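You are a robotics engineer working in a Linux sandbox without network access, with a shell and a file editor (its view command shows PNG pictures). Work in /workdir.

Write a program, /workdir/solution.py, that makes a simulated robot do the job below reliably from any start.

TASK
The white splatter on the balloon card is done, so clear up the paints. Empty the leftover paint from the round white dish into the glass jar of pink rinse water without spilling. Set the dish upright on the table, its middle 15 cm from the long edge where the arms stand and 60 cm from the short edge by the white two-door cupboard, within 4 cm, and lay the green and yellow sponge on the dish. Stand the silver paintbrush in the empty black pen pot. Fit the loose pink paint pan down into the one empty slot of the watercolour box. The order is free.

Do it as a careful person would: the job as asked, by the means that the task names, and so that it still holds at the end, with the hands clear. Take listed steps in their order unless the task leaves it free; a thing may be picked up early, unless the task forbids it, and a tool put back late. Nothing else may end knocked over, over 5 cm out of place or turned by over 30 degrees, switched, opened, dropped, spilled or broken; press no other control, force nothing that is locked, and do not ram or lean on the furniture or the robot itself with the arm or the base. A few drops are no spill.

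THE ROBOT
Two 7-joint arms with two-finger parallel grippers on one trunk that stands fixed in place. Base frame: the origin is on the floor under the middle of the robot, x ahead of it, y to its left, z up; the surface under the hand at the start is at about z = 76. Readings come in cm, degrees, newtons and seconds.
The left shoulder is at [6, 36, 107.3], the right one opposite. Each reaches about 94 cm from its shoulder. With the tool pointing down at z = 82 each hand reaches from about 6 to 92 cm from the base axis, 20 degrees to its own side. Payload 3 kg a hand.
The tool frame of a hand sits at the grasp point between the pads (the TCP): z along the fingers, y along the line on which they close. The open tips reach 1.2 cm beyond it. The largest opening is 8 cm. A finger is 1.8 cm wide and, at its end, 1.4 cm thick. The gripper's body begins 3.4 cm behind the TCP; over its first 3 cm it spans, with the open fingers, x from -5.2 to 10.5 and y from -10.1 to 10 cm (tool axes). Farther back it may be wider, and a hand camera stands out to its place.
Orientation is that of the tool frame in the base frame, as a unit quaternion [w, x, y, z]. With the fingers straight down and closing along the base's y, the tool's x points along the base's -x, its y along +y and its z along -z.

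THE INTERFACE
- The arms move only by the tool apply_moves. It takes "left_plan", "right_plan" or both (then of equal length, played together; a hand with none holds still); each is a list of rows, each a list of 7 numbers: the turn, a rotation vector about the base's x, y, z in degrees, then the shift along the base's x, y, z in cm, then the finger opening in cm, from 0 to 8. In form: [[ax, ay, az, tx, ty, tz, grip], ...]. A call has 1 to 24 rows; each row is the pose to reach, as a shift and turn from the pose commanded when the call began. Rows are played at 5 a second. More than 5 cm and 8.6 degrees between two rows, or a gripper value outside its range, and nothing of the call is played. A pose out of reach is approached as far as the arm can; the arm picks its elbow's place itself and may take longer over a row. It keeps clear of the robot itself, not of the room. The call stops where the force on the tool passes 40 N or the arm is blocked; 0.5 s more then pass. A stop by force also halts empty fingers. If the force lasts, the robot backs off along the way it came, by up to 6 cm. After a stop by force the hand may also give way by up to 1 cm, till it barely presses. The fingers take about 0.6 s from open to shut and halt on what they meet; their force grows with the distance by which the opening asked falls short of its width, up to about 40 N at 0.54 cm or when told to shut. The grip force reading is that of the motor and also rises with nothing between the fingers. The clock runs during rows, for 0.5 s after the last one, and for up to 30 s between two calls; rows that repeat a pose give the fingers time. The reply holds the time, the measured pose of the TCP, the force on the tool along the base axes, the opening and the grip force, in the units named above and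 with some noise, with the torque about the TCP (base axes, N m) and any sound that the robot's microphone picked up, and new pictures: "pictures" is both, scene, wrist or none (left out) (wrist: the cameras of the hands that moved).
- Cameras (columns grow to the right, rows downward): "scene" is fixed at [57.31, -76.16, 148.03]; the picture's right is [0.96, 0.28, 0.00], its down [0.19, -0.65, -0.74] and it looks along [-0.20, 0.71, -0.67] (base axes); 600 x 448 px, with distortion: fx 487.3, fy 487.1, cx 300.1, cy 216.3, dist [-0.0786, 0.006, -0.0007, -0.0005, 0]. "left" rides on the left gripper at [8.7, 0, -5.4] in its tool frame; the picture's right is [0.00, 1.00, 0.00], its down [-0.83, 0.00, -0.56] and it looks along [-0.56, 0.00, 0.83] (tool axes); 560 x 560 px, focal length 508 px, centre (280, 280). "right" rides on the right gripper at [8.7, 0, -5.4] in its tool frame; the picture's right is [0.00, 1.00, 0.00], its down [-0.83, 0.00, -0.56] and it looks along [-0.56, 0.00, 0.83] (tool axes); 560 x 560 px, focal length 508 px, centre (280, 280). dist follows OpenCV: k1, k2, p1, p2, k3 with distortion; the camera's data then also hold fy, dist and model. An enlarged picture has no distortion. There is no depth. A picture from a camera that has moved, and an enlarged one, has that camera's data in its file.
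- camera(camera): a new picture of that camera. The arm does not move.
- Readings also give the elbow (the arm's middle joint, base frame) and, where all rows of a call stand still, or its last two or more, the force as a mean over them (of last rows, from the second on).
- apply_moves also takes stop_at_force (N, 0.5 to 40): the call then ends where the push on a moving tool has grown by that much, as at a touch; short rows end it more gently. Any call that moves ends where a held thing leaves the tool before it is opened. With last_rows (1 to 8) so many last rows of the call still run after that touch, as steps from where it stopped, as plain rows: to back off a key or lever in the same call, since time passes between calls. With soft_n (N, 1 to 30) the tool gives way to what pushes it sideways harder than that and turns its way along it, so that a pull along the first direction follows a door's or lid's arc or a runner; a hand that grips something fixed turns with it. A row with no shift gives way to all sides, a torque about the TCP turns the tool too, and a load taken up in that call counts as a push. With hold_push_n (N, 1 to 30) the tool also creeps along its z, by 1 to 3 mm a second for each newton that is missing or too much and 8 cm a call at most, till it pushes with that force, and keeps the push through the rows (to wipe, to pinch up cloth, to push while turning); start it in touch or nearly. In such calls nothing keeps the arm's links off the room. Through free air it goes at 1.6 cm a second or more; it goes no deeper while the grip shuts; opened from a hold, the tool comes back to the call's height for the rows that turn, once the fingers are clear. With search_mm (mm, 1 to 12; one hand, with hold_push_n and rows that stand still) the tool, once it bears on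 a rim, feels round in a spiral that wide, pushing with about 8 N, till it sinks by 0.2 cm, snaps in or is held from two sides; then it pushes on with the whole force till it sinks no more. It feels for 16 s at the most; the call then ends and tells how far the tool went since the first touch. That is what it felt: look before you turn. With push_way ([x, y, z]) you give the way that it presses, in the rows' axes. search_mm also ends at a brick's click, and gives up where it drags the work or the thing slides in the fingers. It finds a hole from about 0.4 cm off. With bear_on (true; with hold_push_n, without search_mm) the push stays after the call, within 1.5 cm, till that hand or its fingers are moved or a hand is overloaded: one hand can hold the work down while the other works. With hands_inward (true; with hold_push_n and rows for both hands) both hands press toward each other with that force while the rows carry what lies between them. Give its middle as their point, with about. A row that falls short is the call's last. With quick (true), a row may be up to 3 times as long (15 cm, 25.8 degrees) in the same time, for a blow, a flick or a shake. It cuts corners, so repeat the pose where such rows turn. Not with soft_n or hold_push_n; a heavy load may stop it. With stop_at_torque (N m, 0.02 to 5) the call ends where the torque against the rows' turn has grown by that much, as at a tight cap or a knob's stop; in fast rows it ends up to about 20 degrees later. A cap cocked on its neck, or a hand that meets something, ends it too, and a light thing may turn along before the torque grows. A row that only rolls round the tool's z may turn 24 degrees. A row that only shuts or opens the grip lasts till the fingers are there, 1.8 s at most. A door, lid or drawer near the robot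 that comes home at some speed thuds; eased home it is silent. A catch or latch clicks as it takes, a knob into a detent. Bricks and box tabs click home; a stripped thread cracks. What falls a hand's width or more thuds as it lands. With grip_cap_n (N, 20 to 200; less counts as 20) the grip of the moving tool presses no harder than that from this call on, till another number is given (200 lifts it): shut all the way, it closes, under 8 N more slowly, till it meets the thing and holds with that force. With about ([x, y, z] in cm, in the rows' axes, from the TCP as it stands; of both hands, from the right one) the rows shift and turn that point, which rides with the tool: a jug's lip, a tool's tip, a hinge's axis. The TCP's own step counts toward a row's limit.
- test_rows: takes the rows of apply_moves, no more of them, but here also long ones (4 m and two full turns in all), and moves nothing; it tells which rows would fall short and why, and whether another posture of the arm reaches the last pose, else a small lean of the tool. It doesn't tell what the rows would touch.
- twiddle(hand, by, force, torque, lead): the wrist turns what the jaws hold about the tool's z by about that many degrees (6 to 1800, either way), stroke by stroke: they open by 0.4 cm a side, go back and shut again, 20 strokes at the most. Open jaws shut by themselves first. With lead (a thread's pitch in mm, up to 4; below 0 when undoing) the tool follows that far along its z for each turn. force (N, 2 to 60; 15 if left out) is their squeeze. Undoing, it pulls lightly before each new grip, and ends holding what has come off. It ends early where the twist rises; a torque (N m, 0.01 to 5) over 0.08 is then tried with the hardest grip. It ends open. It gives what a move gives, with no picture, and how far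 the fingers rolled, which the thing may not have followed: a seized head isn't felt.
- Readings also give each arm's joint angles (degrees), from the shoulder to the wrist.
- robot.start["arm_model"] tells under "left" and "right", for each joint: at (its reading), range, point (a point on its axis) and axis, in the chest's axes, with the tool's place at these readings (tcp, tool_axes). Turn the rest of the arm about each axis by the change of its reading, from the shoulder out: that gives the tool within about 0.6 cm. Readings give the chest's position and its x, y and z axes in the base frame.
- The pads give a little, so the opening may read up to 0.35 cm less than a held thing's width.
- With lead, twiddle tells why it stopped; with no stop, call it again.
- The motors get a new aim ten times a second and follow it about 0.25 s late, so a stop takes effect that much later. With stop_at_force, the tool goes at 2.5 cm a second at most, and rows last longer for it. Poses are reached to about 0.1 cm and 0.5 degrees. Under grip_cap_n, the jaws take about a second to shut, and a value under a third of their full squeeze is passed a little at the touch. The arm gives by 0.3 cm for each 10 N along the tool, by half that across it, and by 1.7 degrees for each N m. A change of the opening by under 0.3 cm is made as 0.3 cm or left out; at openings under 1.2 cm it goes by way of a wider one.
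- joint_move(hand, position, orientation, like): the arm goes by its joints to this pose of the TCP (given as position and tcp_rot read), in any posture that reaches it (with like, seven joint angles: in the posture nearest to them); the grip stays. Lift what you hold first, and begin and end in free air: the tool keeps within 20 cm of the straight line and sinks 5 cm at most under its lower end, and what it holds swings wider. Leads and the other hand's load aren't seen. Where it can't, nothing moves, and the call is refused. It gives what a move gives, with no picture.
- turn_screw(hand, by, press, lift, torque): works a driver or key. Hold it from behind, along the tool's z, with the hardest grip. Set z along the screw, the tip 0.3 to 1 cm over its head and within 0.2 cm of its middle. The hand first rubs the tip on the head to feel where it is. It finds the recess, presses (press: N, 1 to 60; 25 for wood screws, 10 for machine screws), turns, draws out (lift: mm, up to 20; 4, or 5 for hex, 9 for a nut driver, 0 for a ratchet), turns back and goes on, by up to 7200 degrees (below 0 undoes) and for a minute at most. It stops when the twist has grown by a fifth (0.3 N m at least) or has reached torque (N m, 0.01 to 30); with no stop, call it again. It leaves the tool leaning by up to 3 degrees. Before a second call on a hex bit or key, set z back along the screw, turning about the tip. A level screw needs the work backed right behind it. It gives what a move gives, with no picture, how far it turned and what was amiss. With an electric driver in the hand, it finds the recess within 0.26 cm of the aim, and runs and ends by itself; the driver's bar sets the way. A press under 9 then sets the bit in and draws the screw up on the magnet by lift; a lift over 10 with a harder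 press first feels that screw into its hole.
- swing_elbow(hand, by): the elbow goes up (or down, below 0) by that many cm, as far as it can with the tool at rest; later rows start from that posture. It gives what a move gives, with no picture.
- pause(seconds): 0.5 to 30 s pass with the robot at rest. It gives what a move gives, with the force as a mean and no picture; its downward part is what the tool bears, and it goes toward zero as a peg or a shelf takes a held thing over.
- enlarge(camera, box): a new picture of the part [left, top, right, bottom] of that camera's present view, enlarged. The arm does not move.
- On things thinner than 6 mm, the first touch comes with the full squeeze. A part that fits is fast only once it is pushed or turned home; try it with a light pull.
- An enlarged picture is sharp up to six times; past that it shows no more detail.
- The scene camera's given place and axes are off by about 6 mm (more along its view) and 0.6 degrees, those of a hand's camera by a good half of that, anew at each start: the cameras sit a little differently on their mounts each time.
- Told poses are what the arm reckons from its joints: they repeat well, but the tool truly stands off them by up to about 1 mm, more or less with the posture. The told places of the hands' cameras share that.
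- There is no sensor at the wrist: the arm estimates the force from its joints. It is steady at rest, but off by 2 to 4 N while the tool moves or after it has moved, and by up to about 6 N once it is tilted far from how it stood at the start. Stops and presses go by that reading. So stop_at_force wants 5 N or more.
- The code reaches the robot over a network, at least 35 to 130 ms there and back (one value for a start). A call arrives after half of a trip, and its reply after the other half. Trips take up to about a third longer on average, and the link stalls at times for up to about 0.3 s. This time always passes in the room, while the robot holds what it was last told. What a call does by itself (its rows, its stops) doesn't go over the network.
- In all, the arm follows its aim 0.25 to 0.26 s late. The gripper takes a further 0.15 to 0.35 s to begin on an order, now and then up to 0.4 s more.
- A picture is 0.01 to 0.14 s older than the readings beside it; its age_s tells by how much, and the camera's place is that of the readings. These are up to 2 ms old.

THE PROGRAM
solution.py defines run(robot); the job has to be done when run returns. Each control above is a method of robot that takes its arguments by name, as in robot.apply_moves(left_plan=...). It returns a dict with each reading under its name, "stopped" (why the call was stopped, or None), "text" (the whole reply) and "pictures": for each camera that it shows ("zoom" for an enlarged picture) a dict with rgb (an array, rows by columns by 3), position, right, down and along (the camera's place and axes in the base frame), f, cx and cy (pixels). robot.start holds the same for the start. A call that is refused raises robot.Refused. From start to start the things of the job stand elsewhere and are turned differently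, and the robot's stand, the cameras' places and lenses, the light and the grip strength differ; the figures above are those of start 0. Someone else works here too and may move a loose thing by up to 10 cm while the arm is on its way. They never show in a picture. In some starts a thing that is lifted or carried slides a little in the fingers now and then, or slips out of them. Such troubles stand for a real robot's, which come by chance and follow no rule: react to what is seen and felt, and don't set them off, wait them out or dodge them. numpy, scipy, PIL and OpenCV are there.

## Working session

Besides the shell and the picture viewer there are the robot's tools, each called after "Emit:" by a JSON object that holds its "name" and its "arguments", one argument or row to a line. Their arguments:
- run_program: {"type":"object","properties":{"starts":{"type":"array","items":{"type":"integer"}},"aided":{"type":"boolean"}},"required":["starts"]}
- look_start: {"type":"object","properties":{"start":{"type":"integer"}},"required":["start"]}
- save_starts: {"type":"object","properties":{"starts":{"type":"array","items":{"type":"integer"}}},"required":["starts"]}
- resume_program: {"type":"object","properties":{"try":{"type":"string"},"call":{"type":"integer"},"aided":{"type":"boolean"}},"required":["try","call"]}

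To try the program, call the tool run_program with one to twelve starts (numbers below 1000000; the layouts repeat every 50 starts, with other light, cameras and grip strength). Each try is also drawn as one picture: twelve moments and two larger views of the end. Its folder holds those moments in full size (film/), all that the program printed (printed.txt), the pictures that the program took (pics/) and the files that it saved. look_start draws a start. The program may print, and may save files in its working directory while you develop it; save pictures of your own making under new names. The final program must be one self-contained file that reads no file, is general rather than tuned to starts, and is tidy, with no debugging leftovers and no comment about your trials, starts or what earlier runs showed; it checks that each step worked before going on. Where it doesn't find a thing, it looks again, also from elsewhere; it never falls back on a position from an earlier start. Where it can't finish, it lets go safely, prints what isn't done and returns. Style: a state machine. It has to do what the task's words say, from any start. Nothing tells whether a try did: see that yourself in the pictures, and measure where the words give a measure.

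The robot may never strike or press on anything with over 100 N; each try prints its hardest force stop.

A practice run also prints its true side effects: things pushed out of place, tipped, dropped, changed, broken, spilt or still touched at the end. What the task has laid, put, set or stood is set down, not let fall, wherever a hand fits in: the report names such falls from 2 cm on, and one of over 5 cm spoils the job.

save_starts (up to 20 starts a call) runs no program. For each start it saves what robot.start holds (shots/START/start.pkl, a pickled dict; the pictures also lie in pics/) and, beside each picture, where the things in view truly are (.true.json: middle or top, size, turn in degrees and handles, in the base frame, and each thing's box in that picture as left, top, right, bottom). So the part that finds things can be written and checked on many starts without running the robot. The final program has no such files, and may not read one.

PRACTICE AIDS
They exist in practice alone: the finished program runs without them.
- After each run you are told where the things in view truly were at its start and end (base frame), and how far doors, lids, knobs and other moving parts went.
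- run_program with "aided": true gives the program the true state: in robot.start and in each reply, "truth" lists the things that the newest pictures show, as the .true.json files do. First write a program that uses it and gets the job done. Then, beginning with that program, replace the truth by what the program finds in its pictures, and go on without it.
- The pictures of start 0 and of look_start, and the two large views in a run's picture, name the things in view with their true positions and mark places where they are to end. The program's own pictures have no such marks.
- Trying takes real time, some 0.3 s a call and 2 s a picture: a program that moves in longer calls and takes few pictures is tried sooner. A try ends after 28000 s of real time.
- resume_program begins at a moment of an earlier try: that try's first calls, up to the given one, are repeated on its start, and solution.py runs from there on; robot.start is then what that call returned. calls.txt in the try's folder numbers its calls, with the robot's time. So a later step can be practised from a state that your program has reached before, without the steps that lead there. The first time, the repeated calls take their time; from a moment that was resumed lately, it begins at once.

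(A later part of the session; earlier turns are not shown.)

```bash
cd /workdir; cat src/p1_head.py src/p2_vision.py
```

```text
"""Clear up the paints: fit the pink pan, empty and set the dish, lay the sponge, stand the brush.

Lengths are in cm and angles in degrees unless noted; poses are 4x4 matrices in the base frame.
The file has four parts: shapes, vision, motion, and the state machine that does the job.
"""
from collections import Counter, namedtuple
from itertools import islice, product
from operator import attrgetter

import cv2
import numpy as np
from scipy.spatial.transform import Rotation

# ======================================================================== shapes

TABLE_Z = 76.0
DISH_GOAL = (15.0, -60.0)       # from the table's corner between the arms' edge and the cupboard's
DISH_RADIUS, DISH_HEIGHT, DISH_WALL_SLOPE = 4.25, 2.7, 26.0
JAR_RADIUS, JAR_NECK_RADIUS, JAR_HEIGHT = 4.3, 3.85, 10.0
POT_RADIUS, POT_HEIGHT, POT_FLOOR = 4.0, 9.8, 0.4
SPONGE_SIZE = (9.5, 6.5, 3.2)
PAN_SIZE = (3.3, 5.5, 1.1)
BRUSH_LENGTH = 21.7
BOX_HEIGHT = 1.95
PAN_PITCH = (4.22, 5.51)
BOX_MIDDLE, BOX_HALF = (-6.7, 11.0), (8.6, 14.0)    # in the frame of the empty slot
SYMMETRY = {"pan": 180.0, "sponge": 180.0, "dish": 1e-6, "jar": 1e-6, "pot": 1e-6}    # periods of the yaw

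# Furniture and supplies that the arms keep clear of, from the same corner of the table:
# (x from, x to, y from, y to, z from, z to), with z from the table top.
KEEP_OUT = (
    (56, 90, -75, -53, 47, 58),     # head of the tall lamp
    (66, 90, -55, -14, 23, 37),     # panel lamp
    (58, 66, -39, -31, 0, 9),       # jar of clean water
    (51, 90, -21, 0, 0, 22),        # brush pot and bottles
    (74, 90, -109, -73, 0, 17),     # chest of drawers
    (57, 65, -110, -79, 0, 2),      # ink pads
    (30, 48, -31, -2, 0, 1.5),      # lid of the watercolour box
    (34, 72, -170, -116, 0, 9),     # stamps and heat tool
    (30, 90, 2, 60, 0, 28),         # cupboard
    (84, 99, -170, 60, 0, 99),      # wall
)
# Until that corner has been seen, the arms stay near the robot and high; these x and y are in the base frame.
UNEXPLORED = ((74, 200, -200, 200, 0, 99), (48, 200, -200, 200, 0, 28))

X, Y, Z = np.eye(3)
# An upright body: a rectangle of half sides `half` round `pose`, grown by `radius`.
Prism = namedtuple("Prism", "pose half radius bottom top")


def shift(x=0.0, y=0.0, z=0.0):
    pose = np.eye(4)
    pose[:3, 3] = x, y, z
    return pose


def turn(axis, degrees):
    pose = np.eye(4)
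    pose[:3, :3] = cv2.Rodrigues(np.radians(degrees) * np.asarray(axis, float))[0]
    return pose


def frame(x, y, z, yaw=0.0):
    return shift(x, y, z) @ turn(Z, yaw)


def inverse(pose):
    return np.linalg.inv(pose)


def place_of(pose):
    return pose[:3, 3]


def yaw_of(pose):
    return np.degrees(np.arctan2(pose[1, 0], pose[0, 0]))


def tilt_of(pose):
    return np.degrees(np.arccos(np.clip(pose[2, 2], -1, 1)))


def wrap(degrees, period=360.0):
    return (degrees + period / 2) % period - period / 2


def carry(pose, points):
    return np.asarray(points, float) @ pose[:3, :3].T + pose[:3, 3]


def raised(pose, by):
    return shift(z=by) @ pose


def at_height(pose, z):
    return raised(pose, z - pose[2, 3])


def upright(pose, z=TABLE_Z):
    return frame(pose[0, 3], pose[1, 3], z, yaw_of(pose))


def difference(a, b):
    """Distance and angle between two poses."""
    cosine = (np.trace(a[:3, :3].T @ b[:3, :3]) - 1) / 2
    return np.linalg.norm(place_of(a) - place_of(b)), np.degrees(np.arccos(np.clip(cosine, -1, 1)))


def apart(a, b):
    """Level distance between two poses."""
    return np.linalg.norm(a[:2, 3] - b[:2, 3])


def between(a, b, share):
    pose = np.eye(4)
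    step = Rotation.from_matrix(b[:3, :3] @ a[:3, :3].T).as_rotvec()
    pose[:3, :3] = cv2.Rodrigues(step * share)[0] @ a[:3, :3]
    pose[:3, 3] = place_of(a) + share * (place_of(b) - place_of(a))
    return pose


def distance_to_prisms(points, prisms):
    nearest = np.full(points.shape[:-1], np.inf)
    for prism in prisms:
        local = np.abs((points[..., :2] - prism.pose[:2, 3]) @ prism.pose[:2, :2]) - prism.half
        level = np.hypot(np.maximum(local[..., 0], 0), np.maximum(local[..., 1], 0)) - prism.radius
        upright = np.maximum(points[..., 2] - prism.top, prism.bottom - points[..., 2])
        outside = np.hypot(np.maximum(level, 0), np.maximum(upright, 0))
        nearest = np.minimum(nearest, outside + np.minimum(np.maximum(level, upright), 0))
    return nearest


class Setback(Exception):
    """A step did not work out; the state machine lets go, looks again and retries."""


class Refusal(Setback):
    """The robot refused a call, and nothing moved."""

# ======================================================================== vision

# What a thing looks like, in its own frame. The outline has a row (point, tangent, offset to the right)
# for each spot on an edge; a patch is (such rows, picture layer, weight). A match needs `enough` score.
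Model = namedtuple("Model", "outline patches enough")
Match = namedtuple("Match", "score pose")
score_of = attrgetter("score")

# Colour layers: middle hue, half width, least and most saturation.
TINTS = {"pink": (332, 20, 0.24, 1), "rinse": (355, 24, 0.08, 0.42), "red": (8, 26, 0.35, 1),
         "yellow": (48, 17, 0.35, 1), "green": (120, 32, 0.17, 1), "mint": (172, 20, 0.3, 1),
         "blue": (225, 24, 0.3, 1), "glass": (150, 40, 0.02, 0.25), "wood": (34, 22, 0.12, 0.6),
         "grey": (0, 999, -1, 0.15)}
# The pans of the box by their layers, row by row from the empty slot.
PALETTE = (("", "green", "yellow", "red", "red"), ("", "mint", "mint", "dark", ""),
           ("", "dark", "blue", "dark", "blue"), ("", "dark", "dark", "red", "yellow"))
# The brush's radius along its length, from the end of the handle.
BRUSH_PROFILE = ((0, 3.4, 6.4, 9.4, 12, 15.4, 16.4, 19.6, 20.3, BRUSH_LENGTH),
                 (0.17, 0.3, 0.42, 0.5, 0.53, 0.47, 0.44, 0.27, 0.31, 0.04))
# The dish's outer radius at heights from its foot.
DISH_PROFILE = ((0, 0.3, 0.8, 1.4, 2, DISH_HEIGHT), (2.5, 2.97, 3.32, 3.77, 4.05, DISH_RADIUS))
PAINT_HALF = (1.52, 2.59)


def circle(radius, z, count=40):
    angle = np.linspace(0, 2 * np.pi, count, endpoint=False)
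    cosine, sine, zero = np.cos(angle), np.sin(angle), np.zeros(count)
    return np.column_stack([radius * cosine, radius * sine, zero + z, -sine, cosine, zero, zero])


def line(start, end, count):
    way = np.subtract(end, start)
    shares = (np.arange(count)[:, None] + 0.5) / count
    return np.column_stack([start + shares * way, np.tile(way / np.linalg.norm(way), (count, 1)), np.zeros(count)])


def rectangle(half, z, grow=0.0, count=10, middle=(0, 0)):
    corners = [(middle[0] + i * (half[0] + grow), middle[1] + k * (half[1] + grow), z)
               for i, k in ((1, 1), (-1, 1), (-1, -1), (1, -1), (1, 1))]
    return np.vstack([line(start, end, count) for start, end in zip(corners, corners[1:])])


def flanks(start, end, count, share=1.0):
    """Both sides of a stretch of the brush, at a share of its radius."""
    rows = np.vstack([line((start, 0, 0), (end, 0, 0), count), line((end, 0, 0), (start, 0, 0), count)])
    rows[:, 6] = share * np.interp(rows[:, 0], *BRUSH_PROFILE)
    return rows


def slab_model(half, z, layer, darkness, enough):
    """A flat top of one colour."""
    inside = np.vstack([rectangle(half, z, -0.35, 6), rectangle(np.multiply(half, 0.4), z, 0, 2)])
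    outline = rectangle(half, z)
    return Model(outline, [(inside, layer, 0.5), (rectangle(half, z, 0.45, 6), layer, -0.7),
                           (inside, "dark", darkness), (outline, "rise", -0.3)], enough)


def rims_model(middles, z, layer, enough):
    """Pans by the step from their paint to their white rim; the first has this colour."""
    rims = np.vstack([rectangle(PAINT_HALF, z, 0, 16, middle) for middle in middles])
    paint = rectangle(PAINT_HALF, z, -0.6, 4, middles[0])
    return Model(rims[::4], [(rims, "rise", -2.0), (paint, layer, 1.0)], enough)


def box_model():
    """The grid of pans and their colours, in the frame of the empty slot."""
    cells = {(-row * PAN_PITCH[0], column * PAN_PITCH[1]): layer
             for row, layers in enumerate(PALETTE) for column, layer in enumerate(layers)}
    patches = [(np.vstack([rectangle(PAINT_HALF, 0, -0.7, 1, middle) for middle in cells if cells[middle] == layer]),
                layer, 0.06 * count) for layer, count in Counter(cells.values()).items() if layer]
    return Model(np.vstack([rectangle(PAINT_HALF, 0, 0.1, 2, middle) for middle in cells]), patches, 1.1)


def corner_model():
    """The corner of the grey table top, with the wooden floor beyond it."""
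    def edges(inward, count):
        point = (inward, -inward, 0)
        return [line(point, (12, -inward, 0), count), line((inward, -12, 0), point, count)]

    inside = np.vstack([*edges(1.5, 6), line((3, -3, 0), (12, -12, 0), 6)])
    return Model(np.vstack(edges(0, 20)),
                 [(inside, "grey", 0.4), (inside, "wood", -0.4), (edges(-1.5, 10)[0], "wood", 0.4),
                  (line((-1.2, -3.5, 0), (-1.2, 0, 0), 8), "wood", 0.5)], 1.35)


def fingers_model(gap):
    """The fingers' camera side, with the seam between the dark pad and the bright metal."""
    def both(start, end, count):
        start, end = np.add([start, end], (0, gap / 2, 0))
        return np.vstack([line(start, end, count), line(end * (1, -1, 1), start * (1, -1, 1), count)])

    seam = np.vstack([both((0.9, 0.93, -0.65), (0.9, 0.93, 0.8), 12), both((0, 0.83, -0.67), (0.9, 0.83, -0.67), 4)])
    outline = [both((0.9, 0.1, 0.88), (0.9, 1.35, 0.88), 12), both((0.9, 0.15, -0.67), (0.9, 0.9, -0.67), 6),
               both((0.9, 1.42, -0.65), (0.9, 1.42, 0.8), 6)]
    return Model(np.vstack([seam, *outline]), [(seam, "rise", -0.6)], 0.85)


def held_dish_model(picture, pose):
    """The dish's rim, and the silhouette of its belly as it shows at this pose."""
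    rim = circle(DISH_RADIUS, DISH_HEIGHT, 120)
    wall = np.vstack([circle(np.interp(z, *DISH_PROFILE), z, 120) for z in np.linspace(0, DISH_HEIGHT, 28)])
    hull = wall[cv2.convexHull(picture.pixels(carry(pose, wall[:, :3])).astype(np.float32), returnPoints=False)[:, 0]]
    return Model(np.vstack([rim, circle(DISH_RADIUS - 0.25, DISH_HEIGHT, 60)]),
                 [(rim, "rise", 0.3), (hull[hull[:, 2] < DISH_HEIGHT], "edges", 0.7)], 0.45)


MODELS = {
    "corner": corner_model(),
    "box": box_model(),
    "jar": Model(np.vstack([circle(JAR_NECK_RADIUS, JAR_HEIGHT, 50), circle(JAR_RADIUS - 0.1, 0.4, 20)]),
                 [(np.vstack([circle(3.3, 1, 14), circle(3.3, 3.5, 14), circle(1.5, 2, 6)]), "rinse", 1.0),
                  (circle(5.6, 2, 20), "rinse", -0.5), (circle(3.68, 9.7, 30), "glass", 0.4)], 1.05),
    "pot": Model(np.vstack([circle(POT_RADIUS - 0.1, POT_HEIGHT - 0.1, 50), circle(POT_RADIUS - 0.1, 0.3, 25)]),
                 [(circle(POT_RADIUS - 0.15, POT_HEIGHT - 0.1, 24), "light", -0.25),
                  (circle(2.6, 0.4, 12), "light", -0.2), (circle(5.2, POT_HEIGHT, 16), "light", 0.3),
                  (circle(3, 4, 16), "grey", 0.2)], 0.75),
    "dish": Model(circle(DISH_RADIUS, DISH_HEIGHT, 60),
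                  [(circle(DISH_RADIUS, DISH_HEIGHT, 60), "rise", 0.6), (circle(3.3, DISH_HEIGHT, 16), "light", 0.1),
                   (circle(1.6, DISH_HEIGHT, 8), "light", 0.1), (circle(5.2, DISH_HEIGHT, 16), "light", -0.2),
                   (circle(2.8, DISH_HEIGHT, 16), "grey", 0.2)], 1.35),
    "sponge": slab_model(np.divide(SPONGE_SIZE[:2], 2), SPONGE_SIZE[2], "green", 0.1, 0.92),
    "pan": slab_model(PAINT_HALF, PAN_SIZE[2], "pink", -0.5, 1.08),
    "brush": Model(flanks(0, BRUSH_LENGTH, 42),
                   [(flanks(0, 15, 30), "rise", 0.6), (flanks(0, 2.5, 6), "rise", 0.2), (flanks(-2.8, -0.3, 6), "rise", -0.2),
                    (flanks(0, 15, 14, 0.4), "grey", 0.2), (flanks(-1, 4, 6, 5), "grey", 0.3),
                    (flanks(0, 12, 14, 3), "dark", -0.5)], 1.33),
}
HELD_PAN = rims_model([(0, 0)], PAN_SIZE[2], "pink", 2.2)
STANDING_BRUSH = Model(flanks(0, 19, 40), [(flanks(0, 15, 30), "rise", 0.6)], 0.8)
BESIDE_SLOT = rims_model([(-row * PAN_PITCH[0], column * PAN_PITCH[1])
                          for row, column in ((0, 1), (0, 2), (1, 1), (1, 2), (2, 0), (2, 1))], 0, "green", 2.8)
# Points whose hull holds a thing, or a finger beside the middle of its pad.
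BODIES = {"pan": list(product((-1.7, 1.7), (-2.8, 2.8), (0, PAN_SIZE[2]))),
          "sponge": list(product((-4.9, 4.9), (-3.4, 3.4), (0, SPONGE_SIZE[2]))),
          "brush": [*product((0, 17), (-0.6, 0.6), (-0.6, 0.6)), *product((BRUSH_LENGTH,), (-0.3, 0.3), (0,))],
          "dish": np.vstack([circle(4.5, DISH_HEIGHT), circle(3.3, 0)])[:, :3],
          "jar": np.vstack([circle(4.6, JAR_HEIGHT), circle(4.6, 0)])[:, :3],
          "pot": np.vstack([circle(4.3, POT_HEIGHT), circle(4.3, 0)])[:, :3]}
FINGER = np.array([(x, y, z) for x in (-1.1, 1.1)
                   for y, z in ((0.45, 1.4), (1.5, 1.4), (0.45, -1.6), (1.9, -1.6), (1.3, -3.4), (3.6, -3.4))])
# How each thing is searched for: its colour, the point that has this colour, and the yaws to try.
SEARCHES = {"corner": (None, (0, 0, 0), (0,)),
            "box": ("mint", (-PAN_PITCH[0], PAN_PITCH[1], 0), range(0, 360, 6)),
            "pan": ("pink", (0, 0, PAN_SIZE[2]), range(0, 180, 12)),
            "sponge": ("green", (0, 0, SPONGE_SIZE[2]), range(0, 180, 10)),
            "dish": (None, (0, 0, DISH_HEIGHT), (0,)), "jar": (None, (0, 0, 4), (0,)), "pot": (None, (0, 0, 5), (0,))}


class Picture:
    """A picture in neutral colours, with its camera, and with the parts that are covered."""

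    def __init__(self, shot, gains, mount):
        self.rgb = np.minimum(shot["rgb"] * gains / gains.min() / 255, 1).astype(np.float32)
        self.camera = shift(*shot["position"])
        self.camera[:3, :3] = np.column_stack([shot["right"], shot["down"], shot["along"]])
        self.camera = self.camera @ mount
        self.focal, self.centre = shot["f"], np.array([shot["cx"], shot["cy"]])
        self.free = np.ones(self.rgb.shape[:2], np.float32)
        self.layers = {}

    def pixels(self, points):
        local = carry(inverse(self.camera), points)
        return local[:, :2] / np.maximum(local[:, 2:], 1) * self.focal + self.centre

    def silhouette(self, points):
        return cv2.fillConvexPoly(np.zeros_like(self.free), cv2.convexHull(self.pixels(points).astype(np.int32)), 1)

    def cover(self, points):
        self.free *= 1 - self.silhouette(points)

    def cover_fingers(self, arm):
        for side in (-1, 1):
            self.cover(carry(arm.pose, (FINGER + (0, arm.gap / 2, 0)) * (1, side, 1)))

    def cast(self, pixels, z):
        """Where the rays through these pixels meet the level z."""
        rays = np.column_stack([(pixels - self.centre) / self.focal, np.ones(len(pixels))]) @ self.camera[:3, :3].T
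        return place_of(self.camera) + rays * (z - self.camera[2, 3]) / np.minimum(rays[:, 2:], -0.05)

    def project(self, poses, rows):
        """Pixels and edge directions of a model's rows, for a stack of poses."""
< truncated lines 321-352 >
...np.clip(inside + 0.5, 0, 1)

    def slopes(self, name, blur):
        """Edges as the cosine and sine of twice their angle; the rise as the way that has white on its left."""
        scale = max(0.8, blur / 2.5)
        smooth = cv2.GaussianBlur(np.sqrt(self.rgb if name == "edges" else self.rgb.min(2)), (0, 0), scale)
        across, down = (cv2.Sobel(smooth, cv2.CV_32F, i, 1 - i) * scale / 8 for i in (1, 0))
        if name == "edges":
            xx, yy, xy = (across * across).mean(2), (down * down).mean(2), (across * down).mean(2)
            field = np.dstack([yy - xx, -2 * xy]) / (xx + yy + 0.012 ** 2)[..., None]
        else:
            field = np.dstack([-down, across]) / np.sqrt(across ** 2 + down ** 2 + 0.02 ** 2)[..., None]
        return cv2.GaussianBlur(field, (0, 0), 0.6 * blur)

    def scores(self, model, poses, blur, least_seen):
        """How well the model fits at each pose; what is out of sight beyond 1 - least_seen counts against it."""
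        total = 0
        for rows, name, weight in [(model.outline, "edges", 1.0), *model.patches]:
            pixels, ways = self.project(poses, rows)
            values = cv2.remap(self.layer(name, blur), pixels, None, cv2.INTER_LINEAR)
            seen = cv2.remap(self.free, pixels, None, cv2.INTER_LINEAR)
            if name == "edges":
                ways = np.dstack([ways[..., 0] ** 2 - ways[..., 1] ** 2, 2 * ways[..., 0] * ways[..., 1]])
            if values.ndim == 3:
                values = (values * ways).sum(2)
            total += weight * (values * seen).sum(1) / np.maximum(seen.sum(1), least_seen * len(rows))
        return total

    def blur_for(self, length, pose):
        """The blur, a power of two in pixels, that spans about this length at a pose."""
        pixels = length * self.focal / np.linalg.norm(place_of(pose) - place_of(self.camera))
        return int(2 ** np.clip(np.round(np.log2(pixels)), 0, 4))

    def refine(self, model, pose, spreads, pivot, least_seen, rounds=15):
        """The best match near a pose; spreads are the likely shifts and turns in the pivot's axes."""
        random = np.random.default_rng(0)
        mean, spread = np.zeros(6), np.eye(6)
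        first_blur = self.blur_for(0.5 * max(spreads[:3]), pivot)

        def stepped(steps):
            moves = np.tile(np.eye(4), (len(steps), 1, 1))
            moves[:, :3, :3] = Rotation.from_rotvec(steps[:, 3:] * spreads[3:], degrees=True).as_matrix()
            moves[:, :3, 3] = steps[:, :3] * spreads[:3]
            return pivot @ moves @ inverse(pivot) @ pose

        for done in range(rounds):
            blur = max(1, first_blur >> (4 * done // rounds))
            steps = mean + random.normal(size=(250, 6)) @ np.linalg.cholesky(spread).T
            scores = self.scores(model, stepped(steps), blur, least_seen)
            best = steps[np.argsort(0.005 * ((steps * np.sign(spreads)) ** 2).sum(1) - scores)[:20]]
            spread = 0.25 * spread + 0.75 * (best - mean).T @ (best - mean) / len(best) + 1e-6 * np.eye(6)
            mean = best.mean(0)
        found = stepped(mean[None])
        return Match(float(self.scores(model, found, self.blur_for(0.07, pivot), least_seen)[0]), found[0])

    def best_of(self, model, poses, count, least_seen):
        """The best few of many rough poses, none close to another."""
        chosen = []
        if len(poses):
            blur = self.blur_for(0.35, shift(*self.cast(self.centre[None], TABLE_Z)[0]))
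            scores = np.concatenate([self.scores(model, poses[first:first + 2000], blur, least_seen)
                                     for first in range(0, len(poses), 2000)])
            for pose in poses[np.argsort(-scores)[:300]]:
                gaps = [difference(pose, other) for other in chosen]
                if len(chosen) < count and all(far > 1.5 or angle > 25 for far, angle in gaps):
                    chosen.append(pose)
        return chosen

    def spots(self, z, step, layer=None):
        """A grid of points on the level z, on what has this colour."""
        pixels = max(3, int(step * self.focal / (self.camera[2, 3] - z)))
        wanted = self.free if layer is None else self.free * self.layer(layer, 4)
        rows, columns = np.nonzero(wanted[::pixels, ::pixels] > 0.5)
        points = self.cast(np.column_stack([columns, rows]) * pixels, z)
        return points[np.linalg.norm(points - place_of(self.camera), axis=1) < 90]


def brush_guesses(picture, box):
    """Poses of a brush along the long straight edges of the picture."""
    grey = (np.sqrt(picture.rgb.min(2)).clip(0, 1) * 255).astype(np.uint8)
    segments = cv2.createLineSegmentDetector().detect(grey)[0]
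    poses = []
    for segment, z in product([] if segments is None else segments.reshape(-1, 2, 2), (0.5, 1.2)):
        a, b = picture.cast(segment, TABLE_Z + z)
        if 2.5 < np.linalg.norm(b - a) < BRUSH_LENGTH:
            for start, end in ((a, b), (b, a)):
                yaw = np.degrees(np.arctan2(*(end - start)[1::-1]))
                poses += [frame(*start, yaw + swerve) @ shift(-back, side) for back in (0, 2, 4.5, 8, 12)
                          for side, swerve in ((0.25, 2), (-0.25, -2), (0.45, 0), (-0.45, 0))]
    poses = np.array(poses).reshape(-1, 4, 4)
    return resting(poses[(distance_to_box(poses, box) > 1) & (distance_to_box(poses @ shift(7), box) > 1.5)], box, 1.2)


def resting(brushes, box, margin):
    """Brushes with the same ends and headings, propped up where they come within the margin of the box."""
    flat = np.array([upright(pose, TABLE_Z + 0.2) for pose in brushes]).reshape(-1, 4, 4)
    free_length = np.full(len(flat), np.inf)
    for along in np.arange(BRUSH_LENGTH - 2, 7, -0.25):
        free_length[distance_to_box(flat @ shift(along), box) < margin] = along + 1.5 * margin
    return np.array([pose @ turn(Y, -max(1.5, np.degrees((BOX_HEIGHT + 0.3) / length)))
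                     for pose, length in zip(flat, free_length)]).reshape(-1, 4, 4)


def rough_guesses(picture, name, places):
    """Poses to begin a search from, clear of other things; but the pan may lie on the box, the sponge on the dish."""
    box = places.get("box")
    if name == "brush":
        return brush_guesses(picture, box)
    layer, anchor, yaws = SEARCHES[name]
    turned = np.array([turn(Z, yaw) @ shift(*np.negative(anchor)) for yaw in yaws])
    vessels = [Prism(place, (0, 0), 6, -np.inf, np.inf) for other, place in places.items()
               if other in ("jar", "pot") and other != name]
    stacks = []
    for level in {"box": (BOX_HEIGHT,), "pan": (0, BOX_HEIGHT), "sponge": (0, DISH_HEIGHT)}.get(name, (0,)):
        points = picture.spots(TABLE_Z + level + anchor[2], 0.9 if layer else 0.6, layer)
        poses = np.tile(turned, (len(points), 1, 1))
        poses[:, :3, 3] += np.repeat(points, len(yaws), axis=0)
        if name == "pan":
            poses = poses[(distance_to_box(poses, box) <= 0) == (level > 0)]
        elif name != "box":
            poses = poses[(distance_to_box(poses, box) > 2) & (distance_to_prisms(poses[:, :3, 3], vessels) > 0)]
        if name == "sponge" and level and "dish" in places:
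            poses = poses[np.linalg.norm(poses[:, :2, 3] - places["dish"][:2, 3], axis=1) < 5]
        stacks.append(poses)
    return np.concatenate(stacks)


def distance_to_box(poses, box):
    outline = [] if box is None else [Prism(box @ shift(*BOX_MIDDLE), BOX_HALF, 0.3, -np.inf, np.inf)]
    return distance_to_prisms(poses[:, :3, 3], outline)


def search(picture, name, least_seen, places, near=None):
    """The best match of a thing that lies on the table, anywhere or near its last place."""
    model, guesses = MODELS[name], rough_guesses(picture, name, places)
    if near is not None:
        guesses = guesses[np.linalg.norm(guesses[:, :2, 3] - near[:2, 3], axis=1) < 12]
    guesses = picture.best_of(model, guesses, 6 if name == "brush" else 4, least_seen)
    turning = {"corner": 1.5, "box": 2.5, "pan": 5, "sponge": 5, "brush": 1.5}.get(name, 0)
    spreads = (0.6, 0.35, 0, 0, 0, turning) if name == "brush" else (0.45, 0.45, 0.15, 0, 0, turning)

    def refined(guess):
        score, pose = picture.refine(model, guess, spreads, upright(guess, guess[2, 3]), least_seen)
        return Match(score, at_height(pose, guess[2, 3]))

    if near is not None:
        guesses.append(near)
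    best = max(map(refined, guesses), key=score_of, default=Match(0.0, None))
    return refined(resting([best.pose], places.get("box"), 0.25)[0]) if name == "brush" and best.score else best


class Eyes:
    """Finds and checks things with the hands' cameras, and keeps their places up to date."""

    def __init__(self, link, places):
        self.link, self.places, self.gains, self.mounts = link, places, {}, {}

    def picture(self, arm):
        shot = self.link.call("camera", camera=arm.name)["pictures"][arm.name]
        if arm.name not in self.gains:
            colours = shot["rgb"][::4, ::4].reshape(-1, 3) + 1.0
            greys = colours[(colours.min(1) > 0.72 * colours.max(1)) & (np.abs(colours.mean(1) - 140) < 95)]
            self.gains[arm.name] = 1 / np.median(greys / greys.mean(1, keepdims=True), axis=0)
        picture = Picture(shot, self.gains[arm.name], self.mounts.get(arm.name, shift()))
        picture.cover_fingers(arm)
        return picture

    def calibrate(self, arm):
        """Measure how the camera sits on its mount, from where it sees the half-open fingers."""
        picture, model = self.picture(arm), fingers_model(arm.gap)
        picture.free[:] = 1
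        pivot = shift(*place_of(arm.pose) - place_of(picture.camera)) @ picture.camera
        guesses = [pivot @ shift(z=depth) @ inverse(pivot) @ arm.pose for depth in (-0.7, 0, 0.7)]
        score, seen = max((picture.refine(model, guess, (0.3, 0.3, 0.4, 0, 0, 0), pivot, 0.9) for guess in guesses),
                          key=score_of)
        if score > model.enough:
            self.mounts[arm.name] = shift(*-place_of(inverse(pivot) @ seen))

    def scan(self, pictures, name):
        """Look for a thing anywhere in these pictures; with no place to go by, the match has to be clearer."""
        best = 1.2 * MODELS[name].enough
        for picture in pictures:
            score, pose = search(picture, name, 0.9, self.places)
            picture.layers.clear()
            if score > best:
                best, self.places[name] = score, pose

    def find(self, picture, name):
        """Look for a thing round its last place; tells whether it is there."""
        before = self.places[name]
        score, pose = search(picture, name, 0.6, self.places, before)
        if score < MODELS[name].enough:
            return False
        turned = yaw_of(pose) - yaw_of(before)
        self.places[name] = pose @ turn(Z, wrap(turned, SYMMETRY.get(name, 360)) - turned)
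        return True

    def find_slot(self, picture):
        """Measure the slot closely from the pans beside it; tells whether they are where expected."""
        before = self.places["box"]
        score, pose = picture.refine(BESIDE_SLOT, before, (0.4, 0.4, 0.15, 0, 0, 1), before, 0.15)
        if score > BESIDE_SLOT.enough:
            self.places["box"] = pose
        return score > BESIDE_SLOT.enough

    def slot_has_stayed(self, picture):
        """Whether the little that shows beside the held pan is still where the slot was measured."""
        slot = self.places["box"]
        score, pose = picture.refine(BESIDE_SLOT, slot, (0.08, 0.08, 0, 0, 0, 0), slot, 0.04)
        return score > 0.65 * BESIDE_SLOT.enough and apart(pose, slot) < 0.3

    def find_held(self, arm, name, expected):
        """The pose of the thing in the fingers, turned only if that fits clearly better; else the expected one."""
        picture = self.picture(arm)
        model, least_seen, sideways, rocking = ((HELD_PAN, 0.7, 0.3, 0) if name == "pan"
                                                else (held_dish_model(picture, expected), 0.3, 0.04, 1))
        slid, turned = (picture.refine(model, expected, (0.35, sideways, 0.35, *turns), arm.pose, least_seen)
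                        for turns in ((0, 0, 0), (rocking, 4, rocking)))
        score, pose = turned if turned.score > 1.07 * slid.score else slid
        return pose if score > model.enough else expected

    def sponge_is_held(self, arm, expected):
        picture = self.picture(arm)
        body = picture.silhouette(carry(expected, BODIES["sponge"])) > 0
        return (picture.layer("green", 0) + picture.layer("yellow", 0))[body].mean() > 0.55

    def pan_is_seated(self, picture):
        """Whether pink paint lies in the slot, in line and level with the pans beside it."""
        if not (self.find_slot(picture) or self.find(picture, "box") and self.find_slot(picture)):
            return False
        slot = self.places["box"]
        seat = raised(slot, -PAN_SIZE[2])
        score, pan = picture.refine(MODELS["pan"], seat, (0.2, 0.2, 0.4, 3, 3, 2), slot, 0.6)
        return score > MODELS["pan"].enough and difference(pan, seat)[0] < 0.02 * difference(picture.camera, seat)[0]

    def dish_is_empty(self, picture):
        """Seen from above, a pool of paint is of one colour, but the bare floor of the dish is stained."""
        floor = picture.silhouette(carry(self.places["dish"], circle(2.3, 0.7)[:, :3])) > 0
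        colours = cv2.GaussianBlur(picture.rgb, (0, 0), 1.5)[floor]
        warmth = 1 - colours[:, 1:].min(1) / np.maximum(colours[:, 0], 0.01)
        return np.percentile(warmth, 98) - np.median(warmth) > 0.06

    def sponge_is_laid(self, picture):
        """Whether the sponge lies level at the height of the dish's rim, over the dish."""
        if not self.find(picture, "sponge"):
            return False
        sponge = self.places["sponge"]
        return sponge[2, 3] > TABLE_Z + DISH_HEIGHT / 2 and apart(sponge, self.places["dish"]) < 2.5

    def brush_is_stood(self, picture):
        """Whether the brush leans from the floor of the pot against its rim."""
        poses = np.array([upright(self.places["pot"]) @ frame(0, 0, POT_FLOOR + 0.2, yaw) @ shift(-back, side)
                          @ turn(Y, np.degrees(np.arctan2(back + 3.2, POT_HEIGHT - POT_FLOOR)) - 90)
                          for yaw in range(0, 360, 4) for back in (1, 2.2, 3.4) for side in (-1, -0.5, 0, 0.5, 1)])
        return any(picture.refine(STANDING_BRUSH, pose, (0.4, 0.4, 0, 2, 2, 0), upright(pose), 0.6).score
                   > STANDING_BRUSH.enough for pose in picture.best_of(STANDING_BRUSH, poses, 4, 0.6))

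    def has_stayed(self, name, before, now):
        """Whether a fair share of a thing's edges is in the same place in two pictures from one spot."""
        body = before.silhouette(carry(self.places[name], BODIES[name])) * before.free * now.free > 0
        edges, later = before.layer("edges", 1)[body], now.layer("edges", 1)[body]
        return (edges * later).sum() >= 0.5 * (edges * edges).sum()
```

```bash
cd /workdir; sed -n 178,216p src/p2_vision.py; cat src/p3_motion.py
```

```text
        return place_of(self.camera) + rays * (z - self.camera[2, 3]) / np.minimum(rays[:, 2:], -0.05)

    def project(self, poses, rows):
        """Pixels and edge directions of a model's rows, for a stack of poses."""
        local = (inverse(self.camera) @ poses).astype(np.float32)
        points = rows[:, :3].astype(np.float32) @ local[:, :3, :3].transpose(0, 2, 1) + local[:, None, :3, 3]
        tangents = rows[:, 3:6].astype(np.float32) @ local[:, :3, :3].transpose(0, 2, 1)
        depth = np.maximum(points[..., 2:], 0.5)
        flat = points[..., :2] / depth
        ways = tangents[..., :2] - flat * tangents[..., 2:]
        ways /= np.linalg.norm(ways, axis=-1, keepdims=True) + 1e-6
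        flat += ways[..., ::-1] * (-1, 1) * rows[:, 6:] / depth
        return (flat * self.focal + self.centre).astype(np.float32), ways

    def layer(self, name, blur):
        if (name, blur) not in self.layers:
            if name in ("edges", "rise"):
                image = self.slopes(name, blur)
            else:
                image = cv2.GaussianBlur(self.layer(name, 0), (0, 0), blur / 2) if blur else self.colour(name)
            self.layers[name, blur] = image.astype(np.float32)
        return self.layers[name, blur]

    def colour(self, name):
        smooth = cv2.GaussianBlur(self.rgb, (0, 0), 1)
        if name in ("light", "dark"):
            light = np.tanh(2 * np.log((smooth.mean(2) + 0.01) / np.median(smooth)))
            return light if name == "light" else np.clip(-2 - light / 0.3, 0, 1)
        hue, saturation, value = cv2.split(cv2.cvtColor(smooth, cv2.COLOR_RGB2HSV))
        middle, width, least, most = TINTS[name]
        if name == "pink":
            glare = np.clip((value - 0.92) / 0.06, 0, 1)      # washes pink out to a pale magenta
            middle, width, least = middle - 10 * glare, width + 10 * glare, least - 0.15 * glare
        inside = np.minimum((width - np.abs(wrap(hue - middle))) / 8,
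                            np.minimum(saturation - least, most - saturation) / 0.06)
        return np.clip(inside + 0.5, 0, 1)

    def slopes(self, name, blur):
        """Edges as the cosine and sine of twice their angle; the rise as the way that has white on its left."""
# ======================================================================== motion

Route = namedtuple("Route", "cost poses note")
Plan = namedtuple("Plan", "cost arm joints route")

CAMERA_PITCH = 34.2
CAMERA = shift(8.7, 0, -5.4) @ turn(Y, -CAMERA_PITCH) @ turn(Z, 90)     # in the tool frame
# The hand and wrist as spheres (x, y, z, radius) in the tool frame.
HAND_SPHERES = np.array(
    [(x, y, -4.4, 1.0) for x in (-1, 1) for y in np.linspace(-9.3, 9.3, 7)]
    + [(0, y, -8, 2.4) for y in (-8, -4, 4, 8)]
    + [(-5.2, -1.4, -3.4, 0), (-5.2, 1.4, -3.4, 0), (-4.2, 0, -6.3, 1.4)]
    + [(9.2, 0, -5.4, 2.2), (6, 0, -7.3, 1.2), (0, -7, -12, 3.2), (0, 7, -12, 3.2)]
    + [(0, 0, -12.5, 4.8), (0, 0, -18, 5.2), (0, 0, -24, 5.2)])
# Joint angles of an idle arm: out to its side, with the hand's camera looking back over the table.
PARKED = {"left": (-100, 25, 2, 117, 36, 131, 22), "right": (-110, 26, 21, 123, 29, 133, 24)}


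def leaning(lean, roll=0.0):
    """The tool pointing down, with its camera on the -x side; the fingers lean towards +x."""
    return turn(X, roll) @ turn(Y, 180 - lean)


def backed(pose, by):
    return pose @ shift(z=-by)


def swing(start, end, yaw_turn):
    """Three poses that lead from start to end while turning by yaw_turn about the vertical."""
    unturned = turn(Z, -yaw_turn) @ end
    unturned[:3, 3] = place_of(end)
    poses = []
    for share in (1 / 3, 2 / 3, 1):
        pose = between(start, unturned, share)
        pose[:3, :3] = turn(Z, yaw_turn * share)[:3, :3] @ pose[:3, :3]
        poses.append(pose)
    return poses


def distance_to_link(points, start, end):
    along = (end - start)[:, None]
    offset = points - start[:, None]
    share = np.clip((offset * along).sum(-1) / (along * along).sum(-1), 0, 1)
    return np.linalg.norm(offset - share[..., None] * along, axis=-1)


def hand_clearance(tools, prisms, opening):
    """Least room that the hand leaves, for each of a stack of tool poses; the fingertips just have to fit."""
    def carried(points):
        return np.asarray(points) @ tools[:, :3, :3].transpose(0, 2, 1) + tools[:, None, :3, 3]

    middles = carried(HAND_SPHERES[:, :3])
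    room = np.minimum(distance_to_prisms(middles, prisms), middles[..., 2] - TABLE_Z + 0.7) - HAND_SPHERES[:, 3]
    tips = carried([(x, side * (opening / 2 + 0.7), 0.5) for x in (-0.4, 0.4) for side in (-1, 1)])
    return np.where(distance_to_prisms(tips, prisms).min(1) > 0.8, room.min(1), -1)


class Kinematics:
    """One arm's joints (radians), worked on for many postures at once."""

    def __init__(self, model, chest):
        self.zero = np.radians(model["at"])
        self.low, self.high = np.radians(model["range"]).T
        self.points = np.array(model["point"]) + chest
        self.axes = np.array(model["axis"]) / np.linalg.norm(model["axis"], axis=1)[:, None]
        self.cross = np.array([np.cross(np.eye(3), axis) for axis in self.axes])
        self.tool = shift(*(np.array(model["tcp"]) + chest))
        self.tool[:3, :3] = Rotation.from_matrix(np.array(model["tool_axes"]).T).as_matrix()

    def forward(self, joints):
        """Tool poses, and a point and the direction of each joint's axis."""
        rotation, offset = np.tile(np.eye(3), (len(joints), 1, 1)), np.zeros((len(joints), 3))
        points, axes = [], []
        for point, axis, cross, angle in zip(self.points, self.axes, self.cross, (joints - self.zero).T):
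            points.append(rotation @ point + offset)
            axes.append(rotation @ axis)
            angle = angle[:, None, None]
            rotation = rotation @ (np.eye(3) + np.sin(angle) * cross + (1 - np.cos(angle)) * (cross @ cross))
            offset = points[-1] - rotation @ point
        moved = np.tile(np.eye(4), (len(joints), 1, 1))
        moved[:, :3, :3], moved[:, :3, 3] = rotation, offset
        return moved @ self.tool, np.stack(points, 1), np.stack(axes, 1)

    def solve(self, joints, goals, rounds):
        """Least-motion steps towards the goals; gives the postures and which of them got there."""
        lever = 30.0
        for _ in range(rounds):
            tools, points, axes = self.forward(joints)
            twist = Rotation.from_matrix(goals[:, :3, :3] @ tools[:, :3, :3].transpose(0, 2, 1)).as_rotvec()
            error = np.hstack([(goals[:, :3, 3] - tools[:, :3, 3]) / lever, twist])
            size = np.linalg.norm(error, axis=1)
            error *= np.minimum(1, 0.5 / (size + 1e-9))[:, None]
            rates = np.concatenate([np.cross(axes, tools[:, None, :3, 3] - points) / lever, axes], 2)
            weights = np.linalg.solve(rates.transpose(0, 2, 1) @ rates + 1e-3 * np.eye(6), error[..., None])
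            joints = np.clip(joints + (rates @ weights)[..., 0], self.low + 0.04, self.high - 0.04)
        return joints, size * lever < 0.3

    def margin(self, joints):
        """Degrees to the nearest joint limit, or to the stretched elbow."""
        to_limit = np.degrees(np.minimum(joints - self.low, self.high - joints)).min(1)
        return np.minimum(to_limit, np.degrees(joints[:, 3]) - 32)

    def links(self, joints):
        """The column, upper arm and forearm as (start, end, radius)."""
        points = self.forward(joints)[1]
        shoulder, elbow, wrist = points[:, 0], points[:, 3], points[:, 5]
        return [(shoulder - 30 * Z, shoulder, 7.5), (shoulder, elbow, 7.0), (elbow, wrist, 5.0)]

    def clearance(self, joints, prisms, opening, other_links):
        """Least room between this arm and the room, itself and the other arm."""
        tools, points, axes = self.forward(joints)
        elbow, wrist = points[:, 3], points[:, 5]
        forearm = np.stack([wrist + 8 * axes[:, 5]] + [wrist + k * (elbow - wrist) for k in (0, .25, .5, .75, 1)], 1)
        hand = HAND_SPHERES[:, :3] @ tools[:, :3, :3].transpose(0, 2, 1) + tools[:, None, :3, 3]
        column, upper_arm, own_forearm = self.links(joints)
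        rooms = [hand_clearance(tools, prisms, opening),
                 np.minimum(distance_to_prisms(forearm, prisms), forearm[..., 2] - TABLE_Z).min(1) - 7]
        for start, end, radius in [column, upper_arm, *other_links]:
            rooms.append((distance_to_link(hand, start, end) - HAND_SPHERES[:, 3]).min(1) - radius)
        for start, end, radius in [column, *other_links]:
            rooms.append(distance_to_link(forearm, start, end).min(1) - radius - 6.5)
        start, end, radius = own_forearm
        rooms.append((distance_to_link(hand[:, :-3], start, end) - HAND_SPHERES[:-3, 3]).min(1) - radius + 2)
        return np.min(rooms, 0)

    def seeds(self, goals, random):
        """Varied elbow-up postures that face the goals."""
        count = len(goals)
        reach = goals[:, :2, 3] - self.points[0, :2]
        heading = np.arctan2(reach[:, 1], reach[:, 0]) * self.axes[0, 2]
        sideways = random.uniform(-0.9, 0.9, count)
        return np.stack([heading + sideways, random.uniform(-0.4, 0.8, count), -sideways,
                         random.uniform(1.3, 2.6, count), random.normal(0, 1.0, count),
                         random.uniform(0.3, 1.8, count), random.uniform(-3.3, 1.7, count)], 1)


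class Link:
    """The robot, with its latest readings."""

    def __init__(self, robot):
        self.robot, self.reply = robot, robot.start

    def call(self, control, **arguments):
        try:
            reply = getattr(self.robot, control)(**arguments)
        except self.robot.Refused as refusal:
            raise Refusal(f"{control} was refused: {refusal}") from None
        if "left_position" in reply:
            self.reply = reply
        return reply


class Arm:
    def __init__(self, link, name):
        self.link, self.name = link, name
        self.kinematics = Kinematics(link.reply["arm_model"][name], np.array(link.reply["chest position"]))
        self.opening = 8.0
        self.parked = np.radians(PARKED[name])

    def reading(self, what):
        return np.array(self.link.reply[f"{self.name}_{what}"], float)

    @property
    def pose(self):
        pose = shift(*self.reading("position"))
        pose[:3, :3] = Rotation.from_quat(np.roll(self.reading("tcp_rot"), -1)).as_matrix()
        return pose

    @property
    def joints(self):
        return np.radians(self.reading("joint angles"))

    @property
    def gap(self):
        return float(self.reading("finger_gap"))

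    def rows(self, poses):
        here, rows, twist = self.pose, [], np.zeros(3)
        for pose in poses:
            short = Rotation.from_matrix(pose[:3, :3] @ here[:3, :3].T).as_rotvec(degrees=True)
            long_way = short * (1 - 360 / max(np.linalg.norm(short), 1e-6))
            twist = short if np.linalg.norm(short - twist) <= np.linalg.norm(long_way - twist) else long_way
            rows.append([*twist.tolist(), *(place_of(pose) - place_of(here)).tolist(), self.opening])
        return rows

    def play(self, poses, **options):
        return self.link.call("apply_moves", **{f"{self.name}_plan": self.rows(poses)}, pictures="none", **options)

    def follow(self, poses, step=3.5, swivel=7.5, ease=False, **options):
        """Go through the poses in rows of at most step and swivel; gives why it was stopped, or None."""
        path = [self.pose, *poses]
        lengths = [max(far / step, angle / swivel, 1e-3) for far, angle in map(difference, path, path[1:])]
        marks = np.concatenate([[0], np.cumsum(lengths)])
        calls = int(np.ceil(marks[-1] / (15 if ease else 23)))
        count = int(np.ceil(marks[-1] / calls * (1.5 if ease else 1)))
        shares = np.arange(1, count + 1) / count
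        if ease:
            shares = shares * shares * (3 - 2 * shares)
        for call in range(calls):
            stations = np.interp((call + shares) / calls * marks[-1], marks, np.arange(len(path)))
            legs = np.minimum(stations.astype(int), len(poses) - 1)
            rows = [between(path[leg], path[leg + 1], station - leg) for leg, station in zip(legs, stations)]
            stopped = self.play(rows + rows[-1:], **options)["stopped"]
            if stopped:
                return stopped
            far, angle = difference(self.pose, rows[-1])
            if far > 1.0 or angle > 4:
                return "the pose is out of reach"
        return None

    def move(self, poses, **options):
        stopped = self.follow(poses, **options)
        if stopped:
            raise Setback(f"the {self.name} arm was stopped: {stopped}")

    def can_follow(self, poses):
        path = [between(a, b, share) for a, b in zip([self.pose, *poses], poses) for share in (0.5, 1)]
        reply = self.link.call("test_rows", **{f"{self.name}_plan": self.rows(path)})
        return not any("fall short" in key for key in reply)

    def set_fingers(self, opening, **options):
        self.opening = float(opening)
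        for _ in range(2):
            if not self.play([self.pose] * 4, **options)["stopped"]:
                break

    def go_to_joints(self, goal):
        """Follow a straight line in joint space, in legs short enough to keep to it; False if refused."""
        start = self.joints
        legs = int(np.abs((goal - start) * (1, 1, 1, 1, .7, .7, .4)).max() / np.radians(45)) + 1
        for joints in np.linspace(start, goal, legs + 1)[1:]:
            tool = self.kinematics.forward(joints[None])[0][0]
            orientation = np.roll(Rotation.from_matrix(tool[:3, :3]).as_quat(), 1)
            try:
                stopped = self.link.call("joint_move", hand=self.name, position=place_of(tool).tolist(),
                                         orientation=orientation.tolist(), like=np.degrees(joints).tolist())["stopped"]
            except Refusal:
                return False
            if stopped:
                raise Setback(f"the {self.name} arm was stopped: {stopped}")
        return True


class Planner:
    """Picks, among candidate tool routes, those that an arm can follow with the most room."""

    def __init__(self, arms):
        self.arms = arms
        self.random = np.random.default_rng(0)

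    def other(self, arm):
        return next(other for other in self.arms if other is not arm)

    def other_links(self, arm, joints):
        kinematics = self.other(arm).kinematics
        tool = kinematics.forward(joints[None])[0]
        hand = tool[:, :3, 3] - 7 * tool[:, :3, 2]
        links = [(start, end, radius + 3) for start, end, radius in kinematics.links(joints[None])]
        return links + [(hand, hand - 15 * tool[:, :3, 2], 11.0)]

    def choose(self, routes, prisms, opening, arm=None, from_here=False):
        """Plans, best first. With from_here the routes begin at the arm's present posture."""
        poses = np.array([route.poses for route in routes])
        room = hand_clearance(poses.reshape(-1, 4, 4), prisms, opening).reshape(len(poses), -1)
        room = room[:, int(from_here):].min(1)
        costs = np.array([route.cost for route in routes])
        order = np.argsort(costs + self.crowding(room) + self.random.uniform(0, 3, len(room)))
        order = order[room[order] > 0.3]
        plans = []
        for first in range(0, min(len(order), 1200), 200):
            batch = order[first:first + 200]
            for candidate in [arm] if arm else self.arms:
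                tried = batch if from_here else np.repeat(batch, max(3, 300 // len(batch)))
                for index, joints, cost in zip(*self.rehearse(candidate, poses[tried], prisms, opening, from_here)):
                    plans.append(Plan(cost + costs[tried[index]], candidate, joints, routes[tried[index]]))
            if plans and min(plan.cost for plan in plans) < 4 + first / 100:
                break
        best = {}
        for plan in sorted(plans, key=lambda plan: plan.cost):
            best.setdefault((plan.arm.name, id(plan.route)), plan)
        return list(best.values())

    @staticmethod
    def crowding(room):
        return 6 * np.maximum(0, 1 - room / 2.5) ** 2 + 1.5 * np.maximum(0, 1 - room / 6)

    def rehearse(self, arm, poses, prisms, opening, from_here):
        """Track each route as the arm would; gives the indices, first postures and costs of those that work."""
        kinematics = arm.kinematics
        other_links = self.other_links(arm, self.other(arm).parked)
        if from_here:
            first, alive = np.tile(arm.joints, (len(poses), 1)), np.arange(len(poses))
            room, margin = np.full(len(poses), np.inf), np.full(len(poses), np.inf)
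        else:
            second = poses[:, min(1, poses.shape[1] - 1)]
            first = kinematics.solve(kinematics.seeds(second, self.random), second, 30)[0]
            first, reached = kinematics.solve(first, poses[:, 0], 7)
            room, margin = kinematics.clearance(first, prisms, opening, other_links), kinematics.margin(first)
            alive = np.flatnonzero(reached & (margin > 4) & (room > 1))
        joints, motion = first.copy(), np.zeros(len(poses))
        for leg in range(poses.shape[1] - 1):
            if not len(alive):
                break
            start, end = poses[:, leg], poses[:, leg + 1]
            twist = Rotation.from_matrix(end[:, :3, :3] @ start[:, :3, :3].transpose(0, 2, 1)).as_rotvec()
            way = end[:, :3, 3] - start[:, :3, 3]
            steps = int(max(np.linalg.norm(way[alive], axis=1).max() / 6,
                            np.linalg.norm(twist[alive], axis=1).max() / 0.25)) + 1
            for share in np.arange(1, steps + 1) / steps:
                goals = start[alive]
                goals[:, :3, :3] = Rotation.from_rotvec(twist[alive] * share).as_matrix() @ goals[:, :3, :3]
                goals[:, :3, 3] += way[alive] * share
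                moved, reached = kinematics.solve(joints[alive], goals, 4)
                motion[alive] += np.abs(moved - joints[alive]).max(1)
                joints[alive] = moved
                margin[alive] = np.minimum(margin[alive], kinematics.margin(moved))
                room[alive] = np.minimum(room[alive], kinematics.clearance(moved, prisms, opening, other_links))
                alive = alive[reached & (margin[alive] > 2.5) & (room[alive] > 0.3)]
                if not len(alive):
                    break
        costs = (self.crowding(room) + 5 * np.maximum(0, 1 - margin / 22) ** 2 + 0.15 * motion
                 + 0.25 * np.abs(first - arm.joints).max(1) + 0.3 * np.abs(first[:, 2]))
        return alive, first[alive], costs[alive]

    def ways(self, arm, goal, prisms):
        """Chains of postures that take an empty hand to the goal high over the table, short ones first."""
        kinematics, start = arm.kinematics, arm.joints
        other_links = self.other_links(arm, self.other(arm).joints)

        def room(postures):
            over_things = hand_clearance(raised(kinematics.forward(postures)[0], -11), [], 8.0)
            return np.minimum(kinematics.clearance(postures, prisms, 8.0, other_links), over_things)

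        shares = np.linspace(0, 1, 14)[:, None]
        at_start, at_goal = np.minimum(room(np.array([start, goal])) - 0.5, 3.0)
        needed = np.interp(np.linspace(0, 1, 3 * len(shares)), (0, .15, .3, .7, .85, 1),
                           (at_start, at_start, 2, 2, at_goal, at_goal))
        for spread in (0, 0.15, 0.25, 0.35, 0.5, 0.5, 0.7, 0.7):
            chains = np.tile(np.linspace(start, goal, 4), (40 if spread else 1, 1, 1))
            chains[:, 1:3] += spread * (self.random.normal(0, 0.8, (len(chains), 1, 7)) - (0, 0.6, 0, 0, 0, 0, 0)
                                        + self.random.normal(0, 0.5, (len(chains), 2, 7)))
            chains[:, 1:3] = np.clip(chains[:, 1:3], kinematics.low + 0.1, kinematics.high - 0.1)
            postures = chains[:, :3, None] + shares * np.diff(chains, axis=1)[:, :, None]
            free = (room(postures.reshape(-1, 7)).reshape(len(chains), -1) >= needed).all(1)
            lengths = np.linalg.norm(np.diff(chains, axis=1), axis=2).sum(1)
            for index in sorted(np.flatnonzero(free), key=lengths.__getitem__)[:2]:
                yield chains[index, 1:] if spread else [goal]

    def travel(self, arm, goal, prisms):
        """Bring an empty hand to a posture; tells whether it got there."""
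        for retry in range(3):
            if np.abs(goal - arm.joints).max() < 0.02:
                return True
            way = next(islice(self.ways(arm, goal, prisms), retry, None), None)
            if way is None:
                return False
            if all(arm.go_to_joints(posture) for posture in way):
                return True
        return False
```

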